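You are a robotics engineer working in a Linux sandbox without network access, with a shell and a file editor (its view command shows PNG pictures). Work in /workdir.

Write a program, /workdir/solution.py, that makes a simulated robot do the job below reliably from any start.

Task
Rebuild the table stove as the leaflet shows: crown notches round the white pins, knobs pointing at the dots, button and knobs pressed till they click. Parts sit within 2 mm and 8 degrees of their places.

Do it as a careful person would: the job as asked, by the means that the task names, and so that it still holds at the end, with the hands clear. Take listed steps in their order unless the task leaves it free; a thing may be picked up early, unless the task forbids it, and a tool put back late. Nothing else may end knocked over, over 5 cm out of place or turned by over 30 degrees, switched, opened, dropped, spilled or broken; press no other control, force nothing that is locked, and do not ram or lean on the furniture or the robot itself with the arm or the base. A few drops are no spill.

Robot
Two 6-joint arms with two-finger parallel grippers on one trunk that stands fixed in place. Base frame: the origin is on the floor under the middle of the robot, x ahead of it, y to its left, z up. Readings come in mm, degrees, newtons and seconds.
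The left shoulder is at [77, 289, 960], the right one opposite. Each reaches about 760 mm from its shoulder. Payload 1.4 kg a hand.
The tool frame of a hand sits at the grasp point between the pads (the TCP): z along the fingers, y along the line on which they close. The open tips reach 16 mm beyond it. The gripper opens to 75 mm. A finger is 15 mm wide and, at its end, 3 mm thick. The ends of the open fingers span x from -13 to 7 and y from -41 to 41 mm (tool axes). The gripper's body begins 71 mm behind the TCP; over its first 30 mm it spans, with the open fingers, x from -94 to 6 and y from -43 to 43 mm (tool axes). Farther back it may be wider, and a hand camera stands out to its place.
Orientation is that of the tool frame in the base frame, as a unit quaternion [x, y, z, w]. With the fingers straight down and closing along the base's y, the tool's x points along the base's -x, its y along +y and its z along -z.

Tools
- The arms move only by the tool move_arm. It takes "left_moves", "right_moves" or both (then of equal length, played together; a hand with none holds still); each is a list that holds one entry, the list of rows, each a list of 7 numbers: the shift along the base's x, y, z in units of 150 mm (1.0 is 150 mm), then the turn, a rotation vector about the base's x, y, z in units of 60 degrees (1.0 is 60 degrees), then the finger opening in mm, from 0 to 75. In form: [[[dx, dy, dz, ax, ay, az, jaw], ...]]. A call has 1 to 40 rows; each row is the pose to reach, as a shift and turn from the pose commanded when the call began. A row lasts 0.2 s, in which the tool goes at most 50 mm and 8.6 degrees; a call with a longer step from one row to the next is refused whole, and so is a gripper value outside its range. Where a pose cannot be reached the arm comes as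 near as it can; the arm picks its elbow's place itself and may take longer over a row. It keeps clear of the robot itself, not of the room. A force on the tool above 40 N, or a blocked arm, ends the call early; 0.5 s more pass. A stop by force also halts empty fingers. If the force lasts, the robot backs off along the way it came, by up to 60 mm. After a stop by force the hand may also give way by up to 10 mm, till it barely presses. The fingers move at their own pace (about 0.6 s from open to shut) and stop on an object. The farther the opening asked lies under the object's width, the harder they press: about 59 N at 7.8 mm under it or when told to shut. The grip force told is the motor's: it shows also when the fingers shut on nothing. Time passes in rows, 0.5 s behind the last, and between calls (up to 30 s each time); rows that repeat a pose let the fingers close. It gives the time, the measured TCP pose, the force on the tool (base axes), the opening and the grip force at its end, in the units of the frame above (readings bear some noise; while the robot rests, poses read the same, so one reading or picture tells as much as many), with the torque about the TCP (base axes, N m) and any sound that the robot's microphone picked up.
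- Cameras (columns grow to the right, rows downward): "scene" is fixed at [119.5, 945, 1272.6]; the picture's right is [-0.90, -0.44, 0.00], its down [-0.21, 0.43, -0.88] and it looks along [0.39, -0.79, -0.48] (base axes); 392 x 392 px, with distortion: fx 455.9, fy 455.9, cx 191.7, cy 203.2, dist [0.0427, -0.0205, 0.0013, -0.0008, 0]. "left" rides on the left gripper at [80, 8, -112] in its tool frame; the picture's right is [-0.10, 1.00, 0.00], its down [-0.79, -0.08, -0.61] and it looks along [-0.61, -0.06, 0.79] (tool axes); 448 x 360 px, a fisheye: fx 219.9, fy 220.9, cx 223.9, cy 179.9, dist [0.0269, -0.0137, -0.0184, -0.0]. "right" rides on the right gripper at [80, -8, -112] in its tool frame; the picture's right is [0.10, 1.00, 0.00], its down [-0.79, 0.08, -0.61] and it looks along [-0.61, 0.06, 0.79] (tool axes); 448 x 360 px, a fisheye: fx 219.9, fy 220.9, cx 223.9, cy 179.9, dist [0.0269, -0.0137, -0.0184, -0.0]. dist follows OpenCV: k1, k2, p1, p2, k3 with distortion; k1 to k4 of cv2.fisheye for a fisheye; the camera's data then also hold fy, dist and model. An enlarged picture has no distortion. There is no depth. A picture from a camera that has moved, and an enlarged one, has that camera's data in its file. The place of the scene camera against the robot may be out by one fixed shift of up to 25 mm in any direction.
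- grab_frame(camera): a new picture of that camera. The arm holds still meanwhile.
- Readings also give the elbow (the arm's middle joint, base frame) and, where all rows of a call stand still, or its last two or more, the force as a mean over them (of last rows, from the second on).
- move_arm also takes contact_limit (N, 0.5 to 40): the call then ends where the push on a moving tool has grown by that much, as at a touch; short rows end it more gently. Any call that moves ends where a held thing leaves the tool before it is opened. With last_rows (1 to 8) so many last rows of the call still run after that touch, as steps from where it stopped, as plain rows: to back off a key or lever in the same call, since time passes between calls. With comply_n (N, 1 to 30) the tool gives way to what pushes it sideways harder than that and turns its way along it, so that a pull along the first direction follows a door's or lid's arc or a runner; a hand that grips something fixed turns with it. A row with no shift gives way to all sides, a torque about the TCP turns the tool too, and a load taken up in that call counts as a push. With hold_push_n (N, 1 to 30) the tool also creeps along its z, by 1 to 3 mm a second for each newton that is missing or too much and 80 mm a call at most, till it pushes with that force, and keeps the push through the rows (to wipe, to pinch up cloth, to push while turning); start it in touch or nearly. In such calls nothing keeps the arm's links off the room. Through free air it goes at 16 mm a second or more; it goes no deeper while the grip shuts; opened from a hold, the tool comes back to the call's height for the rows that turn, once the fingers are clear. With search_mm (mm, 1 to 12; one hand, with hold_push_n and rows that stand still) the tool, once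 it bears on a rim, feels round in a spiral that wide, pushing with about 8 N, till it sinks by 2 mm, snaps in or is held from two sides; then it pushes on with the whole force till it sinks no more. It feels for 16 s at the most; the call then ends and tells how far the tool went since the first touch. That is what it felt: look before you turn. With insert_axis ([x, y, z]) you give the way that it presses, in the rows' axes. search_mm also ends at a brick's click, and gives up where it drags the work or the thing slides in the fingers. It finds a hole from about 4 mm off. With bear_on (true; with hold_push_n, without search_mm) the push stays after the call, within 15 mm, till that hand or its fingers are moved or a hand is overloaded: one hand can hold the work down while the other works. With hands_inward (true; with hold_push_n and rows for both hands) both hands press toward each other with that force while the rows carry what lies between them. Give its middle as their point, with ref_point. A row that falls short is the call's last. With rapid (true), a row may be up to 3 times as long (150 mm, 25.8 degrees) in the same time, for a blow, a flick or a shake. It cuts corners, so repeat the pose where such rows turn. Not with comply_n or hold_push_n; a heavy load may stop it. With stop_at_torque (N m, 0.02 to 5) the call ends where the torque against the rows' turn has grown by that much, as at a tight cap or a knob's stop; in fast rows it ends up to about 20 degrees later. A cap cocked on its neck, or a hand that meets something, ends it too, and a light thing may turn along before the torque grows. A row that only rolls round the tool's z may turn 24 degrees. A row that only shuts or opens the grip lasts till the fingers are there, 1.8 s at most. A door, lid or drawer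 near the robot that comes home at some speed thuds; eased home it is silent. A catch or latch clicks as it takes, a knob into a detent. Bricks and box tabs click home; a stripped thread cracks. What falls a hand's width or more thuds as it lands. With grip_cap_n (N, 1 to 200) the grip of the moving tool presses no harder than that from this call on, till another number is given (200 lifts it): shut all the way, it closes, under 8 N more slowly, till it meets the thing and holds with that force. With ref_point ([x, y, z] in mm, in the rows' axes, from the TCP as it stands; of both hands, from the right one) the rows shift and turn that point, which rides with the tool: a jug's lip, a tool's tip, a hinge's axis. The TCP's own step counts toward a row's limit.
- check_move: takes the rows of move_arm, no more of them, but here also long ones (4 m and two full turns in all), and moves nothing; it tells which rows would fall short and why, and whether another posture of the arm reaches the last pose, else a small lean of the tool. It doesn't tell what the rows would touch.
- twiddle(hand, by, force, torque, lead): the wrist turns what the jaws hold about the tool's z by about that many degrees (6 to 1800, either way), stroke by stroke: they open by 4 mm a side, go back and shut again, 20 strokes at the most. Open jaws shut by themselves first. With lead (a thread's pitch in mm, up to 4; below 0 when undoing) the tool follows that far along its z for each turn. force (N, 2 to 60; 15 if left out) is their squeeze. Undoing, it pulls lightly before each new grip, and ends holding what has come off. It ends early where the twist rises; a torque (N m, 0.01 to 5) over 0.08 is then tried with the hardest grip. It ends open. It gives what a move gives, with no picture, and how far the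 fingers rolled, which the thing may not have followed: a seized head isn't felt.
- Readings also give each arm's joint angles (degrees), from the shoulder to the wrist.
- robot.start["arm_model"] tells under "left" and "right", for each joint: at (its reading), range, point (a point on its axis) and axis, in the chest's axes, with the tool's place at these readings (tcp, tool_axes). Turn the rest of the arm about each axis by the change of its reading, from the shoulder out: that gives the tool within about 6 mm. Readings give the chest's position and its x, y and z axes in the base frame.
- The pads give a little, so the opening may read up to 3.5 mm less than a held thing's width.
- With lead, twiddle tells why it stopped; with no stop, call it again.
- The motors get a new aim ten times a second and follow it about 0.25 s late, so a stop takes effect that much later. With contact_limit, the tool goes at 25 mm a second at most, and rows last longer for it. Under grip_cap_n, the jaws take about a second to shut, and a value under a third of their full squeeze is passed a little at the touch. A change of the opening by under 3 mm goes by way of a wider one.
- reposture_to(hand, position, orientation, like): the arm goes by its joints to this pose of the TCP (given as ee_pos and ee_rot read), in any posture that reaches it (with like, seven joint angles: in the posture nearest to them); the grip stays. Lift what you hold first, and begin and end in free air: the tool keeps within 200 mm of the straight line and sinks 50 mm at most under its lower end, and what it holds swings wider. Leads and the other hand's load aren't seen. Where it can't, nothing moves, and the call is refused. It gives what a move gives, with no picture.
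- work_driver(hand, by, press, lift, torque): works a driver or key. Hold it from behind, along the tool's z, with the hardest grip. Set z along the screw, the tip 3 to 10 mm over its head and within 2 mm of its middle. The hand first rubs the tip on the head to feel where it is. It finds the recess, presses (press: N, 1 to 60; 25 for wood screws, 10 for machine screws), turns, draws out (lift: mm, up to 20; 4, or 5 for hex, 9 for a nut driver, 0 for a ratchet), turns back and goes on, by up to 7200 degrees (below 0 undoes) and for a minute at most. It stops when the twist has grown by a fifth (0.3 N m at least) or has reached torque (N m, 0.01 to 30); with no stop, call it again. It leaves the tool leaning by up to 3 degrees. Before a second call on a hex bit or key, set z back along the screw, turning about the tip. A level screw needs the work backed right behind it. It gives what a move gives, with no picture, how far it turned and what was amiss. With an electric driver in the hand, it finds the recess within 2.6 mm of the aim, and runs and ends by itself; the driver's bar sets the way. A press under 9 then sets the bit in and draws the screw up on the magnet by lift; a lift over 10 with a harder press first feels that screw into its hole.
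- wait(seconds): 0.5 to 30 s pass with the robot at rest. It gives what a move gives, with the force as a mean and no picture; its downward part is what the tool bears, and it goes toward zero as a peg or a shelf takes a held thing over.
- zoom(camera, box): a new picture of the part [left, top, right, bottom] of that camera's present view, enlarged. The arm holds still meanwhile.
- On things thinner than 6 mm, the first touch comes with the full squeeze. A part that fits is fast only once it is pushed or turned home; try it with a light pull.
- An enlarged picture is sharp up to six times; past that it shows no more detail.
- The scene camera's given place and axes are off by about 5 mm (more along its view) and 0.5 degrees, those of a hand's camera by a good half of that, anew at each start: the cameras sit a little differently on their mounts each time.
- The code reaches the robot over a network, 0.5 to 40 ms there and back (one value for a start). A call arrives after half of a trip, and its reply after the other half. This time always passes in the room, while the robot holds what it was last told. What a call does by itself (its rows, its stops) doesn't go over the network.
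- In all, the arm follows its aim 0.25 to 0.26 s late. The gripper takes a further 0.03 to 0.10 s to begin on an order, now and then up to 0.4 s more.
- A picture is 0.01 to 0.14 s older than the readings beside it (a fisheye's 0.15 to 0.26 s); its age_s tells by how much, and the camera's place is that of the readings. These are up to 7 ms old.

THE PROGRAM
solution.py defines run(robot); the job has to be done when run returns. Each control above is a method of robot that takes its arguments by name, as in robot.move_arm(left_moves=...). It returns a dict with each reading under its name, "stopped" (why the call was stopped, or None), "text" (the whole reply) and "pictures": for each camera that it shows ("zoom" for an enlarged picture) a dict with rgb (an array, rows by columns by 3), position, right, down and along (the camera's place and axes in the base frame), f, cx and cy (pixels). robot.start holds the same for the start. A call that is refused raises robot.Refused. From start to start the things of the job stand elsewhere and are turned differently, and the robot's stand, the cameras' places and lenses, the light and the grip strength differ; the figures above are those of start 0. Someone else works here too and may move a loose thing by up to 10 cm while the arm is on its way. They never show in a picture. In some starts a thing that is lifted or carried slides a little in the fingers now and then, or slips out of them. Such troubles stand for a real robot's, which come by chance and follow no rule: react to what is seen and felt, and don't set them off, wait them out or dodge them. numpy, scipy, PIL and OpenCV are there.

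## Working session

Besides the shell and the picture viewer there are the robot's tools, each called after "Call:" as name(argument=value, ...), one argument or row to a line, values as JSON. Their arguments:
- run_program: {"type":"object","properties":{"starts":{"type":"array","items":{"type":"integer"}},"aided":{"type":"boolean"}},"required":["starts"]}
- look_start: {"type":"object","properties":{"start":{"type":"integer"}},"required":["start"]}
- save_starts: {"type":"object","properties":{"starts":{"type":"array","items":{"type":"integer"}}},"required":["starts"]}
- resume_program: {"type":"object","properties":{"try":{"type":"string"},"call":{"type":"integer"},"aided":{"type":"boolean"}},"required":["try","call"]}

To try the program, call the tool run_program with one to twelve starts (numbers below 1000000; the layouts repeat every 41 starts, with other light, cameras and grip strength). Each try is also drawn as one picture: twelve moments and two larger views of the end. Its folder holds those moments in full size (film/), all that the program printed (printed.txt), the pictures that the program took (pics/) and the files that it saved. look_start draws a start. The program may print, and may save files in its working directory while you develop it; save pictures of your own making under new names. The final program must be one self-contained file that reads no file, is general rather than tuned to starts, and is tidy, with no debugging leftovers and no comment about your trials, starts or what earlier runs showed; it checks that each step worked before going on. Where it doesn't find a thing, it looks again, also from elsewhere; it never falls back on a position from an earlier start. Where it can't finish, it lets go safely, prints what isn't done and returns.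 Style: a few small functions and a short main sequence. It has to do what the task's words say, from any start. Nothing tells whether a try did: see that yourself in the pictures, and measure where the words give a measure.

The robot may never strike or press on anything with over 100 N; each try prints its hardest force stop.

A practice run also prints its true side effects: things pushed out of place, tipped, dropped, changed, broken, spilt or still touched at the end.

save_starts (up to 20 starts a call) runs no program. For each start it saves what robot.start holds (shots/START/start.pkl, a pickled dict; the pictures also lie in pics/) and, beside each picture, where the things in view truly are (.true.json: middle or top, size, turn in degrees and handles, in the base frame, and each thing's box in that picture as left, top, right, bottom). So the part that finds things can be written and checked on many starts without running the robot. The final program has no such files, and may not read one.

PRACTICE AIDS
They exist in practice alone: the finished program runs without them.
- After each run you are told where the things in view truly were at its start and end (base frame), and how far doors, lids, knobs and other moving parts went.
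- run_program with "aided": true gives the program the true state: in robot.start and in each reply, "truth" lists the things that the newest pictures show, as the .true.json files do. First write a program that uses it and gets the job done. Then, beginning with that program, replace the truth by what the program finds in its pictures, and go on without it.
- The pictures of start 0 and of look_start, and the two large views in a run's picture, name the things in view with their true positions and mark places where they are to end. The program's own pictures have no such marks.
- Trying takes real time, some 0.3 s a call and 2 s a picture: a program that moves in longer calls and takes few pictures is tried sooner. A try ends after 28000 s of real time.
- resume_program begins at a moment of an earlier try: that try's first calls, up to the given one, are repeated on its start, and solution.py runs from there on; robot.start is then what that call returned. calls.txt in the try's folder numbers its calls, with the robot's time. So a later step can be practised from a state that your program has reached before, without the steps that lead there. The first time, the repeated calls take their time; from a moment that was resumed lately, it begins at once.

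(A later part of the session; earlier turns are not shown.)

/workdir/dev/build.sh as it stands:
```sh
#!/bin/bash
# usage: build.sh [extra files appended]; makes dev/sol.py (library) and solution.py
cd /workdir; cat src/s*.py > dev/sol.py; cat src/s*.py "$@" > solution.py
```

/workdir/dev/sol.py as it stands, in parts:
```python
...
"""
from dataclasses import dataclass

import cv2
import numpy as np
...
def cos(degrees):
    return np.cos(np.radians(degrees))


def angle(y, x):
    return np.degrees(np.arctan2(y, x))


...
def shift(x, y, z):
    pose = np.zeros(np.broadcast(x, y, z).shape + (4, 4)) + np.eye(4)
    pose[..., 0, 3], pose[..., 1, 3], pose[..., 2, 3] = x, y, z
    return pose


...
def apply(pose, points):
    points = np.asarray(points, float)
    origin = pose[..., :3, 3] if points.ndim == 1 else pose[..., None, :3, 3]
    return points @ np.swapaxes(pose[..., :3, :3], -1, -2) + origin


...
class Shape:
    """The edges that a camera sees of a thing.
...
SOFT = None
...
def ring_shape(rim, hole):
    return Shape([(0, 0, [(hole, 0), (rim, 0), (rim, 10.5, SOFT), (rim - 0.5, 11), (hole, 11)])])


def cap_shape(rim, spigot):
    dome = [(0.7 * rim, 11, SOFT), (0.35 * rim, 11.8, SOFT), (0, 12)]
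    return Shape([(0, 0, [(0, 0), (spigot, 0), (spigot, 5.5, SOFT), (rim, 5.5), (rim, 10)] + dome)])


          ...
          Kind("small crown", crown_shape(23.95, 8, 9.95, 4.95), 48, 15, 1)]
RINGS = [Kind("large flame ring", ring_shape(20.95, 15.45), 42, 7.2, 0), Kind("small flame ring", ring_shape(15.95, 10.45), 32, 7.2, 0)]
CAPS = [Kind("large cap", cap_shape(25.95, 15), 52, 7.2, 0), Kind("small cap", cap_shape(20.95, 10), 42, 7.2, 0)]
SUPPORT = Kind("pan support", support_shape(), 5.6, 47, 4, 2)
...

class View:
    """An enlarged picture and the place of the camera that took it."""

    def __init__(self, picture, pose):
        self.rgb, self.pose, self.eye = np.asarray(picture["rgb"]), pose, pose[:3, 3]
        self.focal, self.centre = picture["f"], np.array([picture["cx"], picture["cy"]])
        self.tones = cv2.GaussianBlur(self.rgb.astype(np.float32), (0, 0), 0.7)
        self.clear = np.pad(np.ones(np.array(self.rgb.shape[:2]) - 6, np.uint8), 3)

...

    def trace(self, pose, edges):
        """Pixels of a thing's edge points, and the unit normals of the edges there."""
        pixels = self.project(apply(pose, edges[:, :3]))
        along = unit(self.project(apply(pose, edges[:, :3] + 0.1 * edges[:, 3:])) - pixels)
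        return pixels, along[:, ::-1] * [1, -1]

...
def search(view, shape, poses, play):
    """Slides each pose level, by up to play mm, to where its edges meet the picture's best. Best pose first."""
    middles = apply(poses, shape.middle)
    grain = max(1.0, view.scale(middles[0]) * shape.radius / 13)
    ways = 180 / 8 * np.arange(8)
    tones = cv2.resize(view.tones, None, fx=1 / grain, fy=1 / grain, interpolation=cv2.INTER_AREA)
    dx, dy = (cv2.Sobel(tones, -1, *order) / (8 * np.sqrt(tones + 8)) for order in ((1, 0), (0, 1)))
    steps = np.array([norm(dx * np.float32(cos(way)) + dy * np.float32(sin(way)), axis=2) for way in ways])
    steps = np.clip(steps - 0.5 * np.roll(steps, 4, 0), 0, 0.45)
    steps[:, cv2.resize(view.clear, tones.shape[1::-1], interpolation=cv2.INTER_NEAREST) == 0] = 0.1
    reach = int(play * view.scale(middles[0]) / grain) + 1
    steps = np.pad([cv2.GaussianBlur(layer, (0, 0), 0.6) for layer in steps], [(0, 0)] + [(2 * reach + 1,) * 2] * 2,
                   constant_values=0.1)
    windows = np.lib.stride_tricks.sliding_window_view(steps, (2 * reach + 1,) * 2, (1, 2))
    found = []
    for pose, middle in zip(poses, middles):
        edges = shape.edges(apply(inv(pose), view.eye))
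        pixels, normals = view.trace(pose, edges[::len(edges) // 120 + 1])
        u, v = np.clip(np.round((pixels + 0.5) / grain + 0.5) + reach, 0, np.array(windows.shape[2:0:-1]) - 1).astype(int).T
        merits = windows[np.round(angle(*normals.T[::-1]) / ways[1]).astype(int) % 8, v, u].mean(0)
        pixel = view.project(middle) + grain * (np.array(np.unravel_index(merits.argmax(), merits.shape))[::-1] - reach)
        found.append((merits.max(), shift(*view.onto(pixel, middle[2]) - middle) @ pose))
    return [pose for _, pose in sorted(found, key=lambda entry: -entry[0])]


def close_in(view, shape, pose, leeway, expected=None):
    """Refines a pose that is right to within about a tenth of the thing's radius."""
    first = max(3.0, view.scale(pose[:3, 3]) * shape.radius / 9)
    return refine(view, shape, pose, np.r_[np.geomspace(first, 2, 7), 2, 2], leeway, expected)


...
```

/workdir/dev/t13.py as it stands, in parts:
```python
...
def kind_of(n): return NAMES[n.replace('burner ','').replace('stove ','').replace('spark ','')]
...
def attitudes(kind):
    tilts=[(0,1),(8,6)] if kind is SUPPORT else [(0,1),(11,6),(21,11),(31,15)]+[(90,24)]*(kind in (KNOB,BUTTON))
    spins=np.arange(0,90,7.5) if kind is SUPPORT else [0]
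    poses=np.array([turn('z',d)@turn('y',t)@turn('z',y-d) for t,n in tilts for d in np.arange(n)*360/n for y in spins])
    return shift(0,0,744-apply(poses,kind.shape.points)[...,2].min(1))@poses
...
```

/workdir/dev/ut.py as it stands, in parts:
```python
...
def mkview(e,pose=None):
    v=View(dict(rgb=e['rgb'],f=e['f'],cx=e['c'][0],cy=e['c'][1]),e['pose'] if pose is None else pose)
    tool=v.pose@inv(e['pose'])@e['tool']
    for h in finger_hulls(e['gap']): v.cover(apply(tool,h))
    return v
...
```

View /workdir/v/m.png

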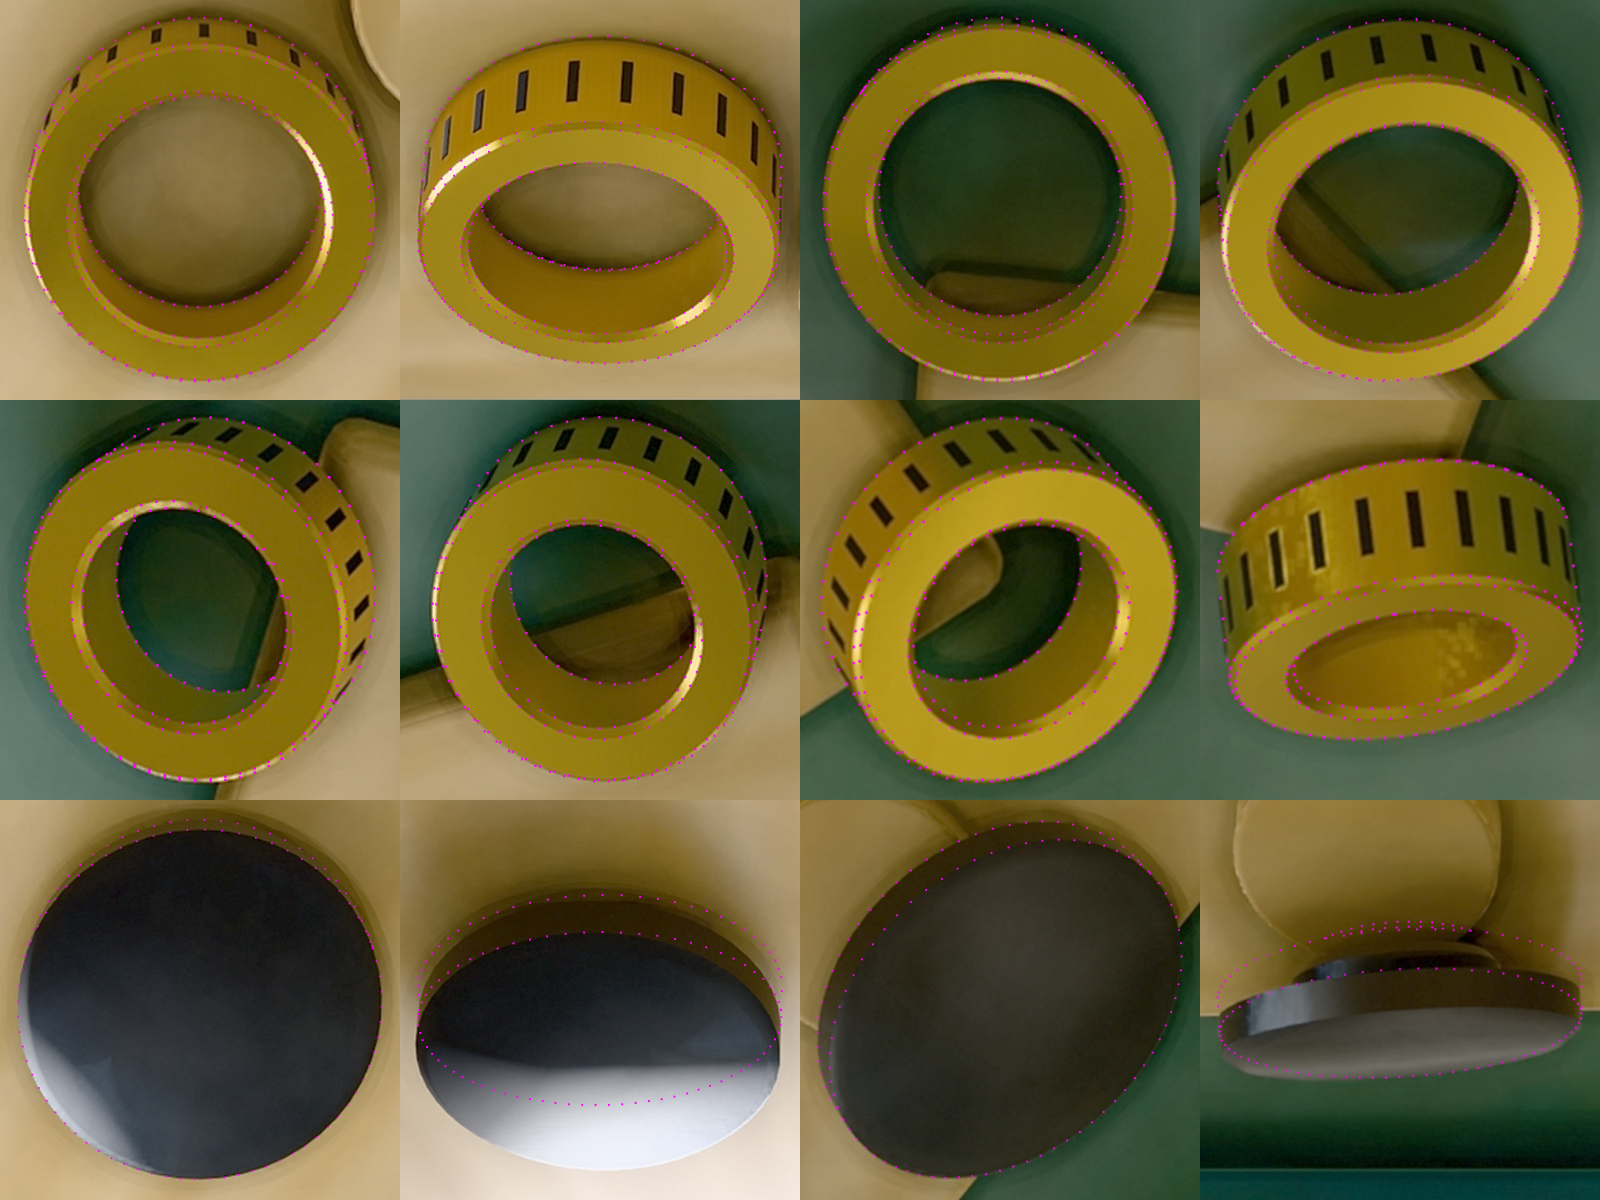

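```bash
cd /workdir; python3 - <<'E'
s=open('src/s4_things.py').read()
s=s.replace('''    return Shape([(0, 0, [(hole, 0), (rim, 0), (rim, 10.5, SOFT), (rim - 0.5, 11), (hole, 11)])])''','''    return Shape([(0, 0, [(hole + 0.8, 0, SOFT), (rim, 0), (rim, 10.2), (rim - 0.5, 10.7), (hole + 0.8, 10.7), (hole, 9.9), (hole, 0.7)])])''')
s=s.replace("ring_shape(20.95, 15.45)","ring_shape(21.15, 15.25)").replace("ring_shape(15.95, 10.45)","ring_shape(16.15, 10.25)")
s=s.replace("cap_shape(25.95, 15)","cap_shape(25.95, 14.9)").replace("cap_shape(20.95, 10)","cap_shape(20.95, 9.9)")
s=s.replace("[(0, 0), (spigot, 0), (spigot, 5.5, SOFT)","[(0, 0), (spigot - 1, 0), (spigot, 1), (spigot, 5.5, SOFT)")
open('src/s4_things.py','w').write(s)
s=open('src/s5_view.py').read()
a=s.index("    ways = 180 / 8"); b=s.index("    reach = int(play")
s=s[:a]+'''    steps = [cv2.resize(cv2.dilate(layer, np.ones((int(grain) | 1,) * 2)), None, fx=1 / grain, fy=1 / grain,
                        interpolation=cv2.INTER_AREA) for layer in view.ridges]
'''+s[b:]
s=s.replace("merits = windows[np.round(angle(*normals.T[::-1]) / ways[1])","merits = windows[np.round(angle(*normals.T[::-1]) / 22.5)")
s=s.replace('''    def trace(self''','''    @cached_property
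    def ridges(self):
        """For eight directions, how much each pixel looks like a sharp edge across that direction."""
        sharp = self.tones - cv2.GaussianBlur(self.tones, (0, 0), 3)
        dx, dy = (cv2.Sobel(sharp, -1, *order) / (8 * np.sqrt(self.tones + 8)) for order in ((1, 0), (0, 1)))
        xx, xy, yy = (cv2.GaussianBlur((a * b).sum(2), (0, 0), 1) for a, b in ((dx, dx), (dx, dy), (dy, dy)))
        strength, way = np.hypot(xx - yy, 2 * xy) ** 0.5, np.arctan2(2 * xy, xx - yy)
        layers = [np.minimum(strength, SAT) / SAT * np.exp(KAP * (np.cos(way - k * np.pi / 4) - 1)) for k in range(8)]
        return [np.where(self.clear, layer, 0.1).astype(np.float32) for layer in layers]

    def trace(self''')
s=s.replace("class View:","SAT,KAP=0.2,2.5\nclass View:")
open('src/s5_view.py','w').write(s)
s=open('src/s1_geo.py').read()
s=s.replace("from dataclasses import dataclass\n","from dataclasses import dataclass\nfrom functools import cached_property\n")
open('src/s1_geo.py','w').write(s)
E
dev/build.sh; cd dev; cat > t14.py <<'E'
import sol
from t13 import *
skip={0,1,38,39,40,46,47}
es2=[e for e in es if 'support' not in e['tag'][1]]
for sat,kap in ((.1,2.5),(.2,2.5),(.35,2.5),(.2,5)):
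    sol.SAT,sol.KAP=sat,kap; out=[]
    for i,e in enumerate(es2):
        if i in skip: continue
        k=kind_of(e['tag'][1]); v=mkview(e); sh=k.shape; A=attitudes(k); m=apply(A,sh.middle); c=e['tag'][2]
        R=search(v,sh,shift(c[0]-m[:,0],c[1]-m[:,1],0)@A,25)
        for r,p in enumerate(R[:12]):
            if close_in(v,sh,p,(6,6,8,6,6,4)).score>.58: break
        else: r=99
        if r: out.append((i,k.name[:9],r))
    print(sat,kap,out)
E
python3 t14.py
```

```text
0.1 2.5 [(3, 'button', 2), (13, 'large cro', 1), (20, 'knob', 1), (22, 'large cap', 5), (27, 'large cro', 1), (36, 'large cro', 2), (37, 'large cro', 1), (41, 'small cro', 99), (42, 'knob', 99), (44, 'large fla', 1), (48, 'large cro', 99), (49, 'large cro', 99), (50, 'large cap', 3)]
0.2 2.5 [(3, 'button', 1), (7, 'large cap', 1), (13, 'large cro', 1), (22, 'large cap', 99), (27, 'large cro', 8), (36, 'large cro', 2), (37, 'large cro', 1), (41, 'small cro', 99), (42, 'knob', 99), (44, 'large fla', 1), (48, 'large cro', 99), (49, 'large cro', 99), (50, 'large cap', 99), (51, 'large cap', 99)]
0.35 2.5 [(3, 'button', 1), (4, 'large fla', 1), (7, 'large cap', 1), (22, 'large cap', 99), (27, 'large cro', 8), (36, 'large cro', 11), (41, 'small cro', 3), (42, 'knob', 99), (44, 'large fla', 1), (48, 'large cro', 99), (49, 'large cro', 99), (50, 'large cap', 99), (51, 'large cap', 99)]
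0.2 5 [(3, 'button', 1), (7, 'large cap', 1), (22, 'large cap', 99), (27, 'large cro', 8), (36, 'large cro', 2), (37, 'large cro', 1), (41, 'small cro', 6), (42, 'knob', 99), (44, 'large fla', 1), (48, 'large cro', 99), (49, 'large cro', 99), (50, 'large cap', 99), (51, 'large cap', 99)]
```

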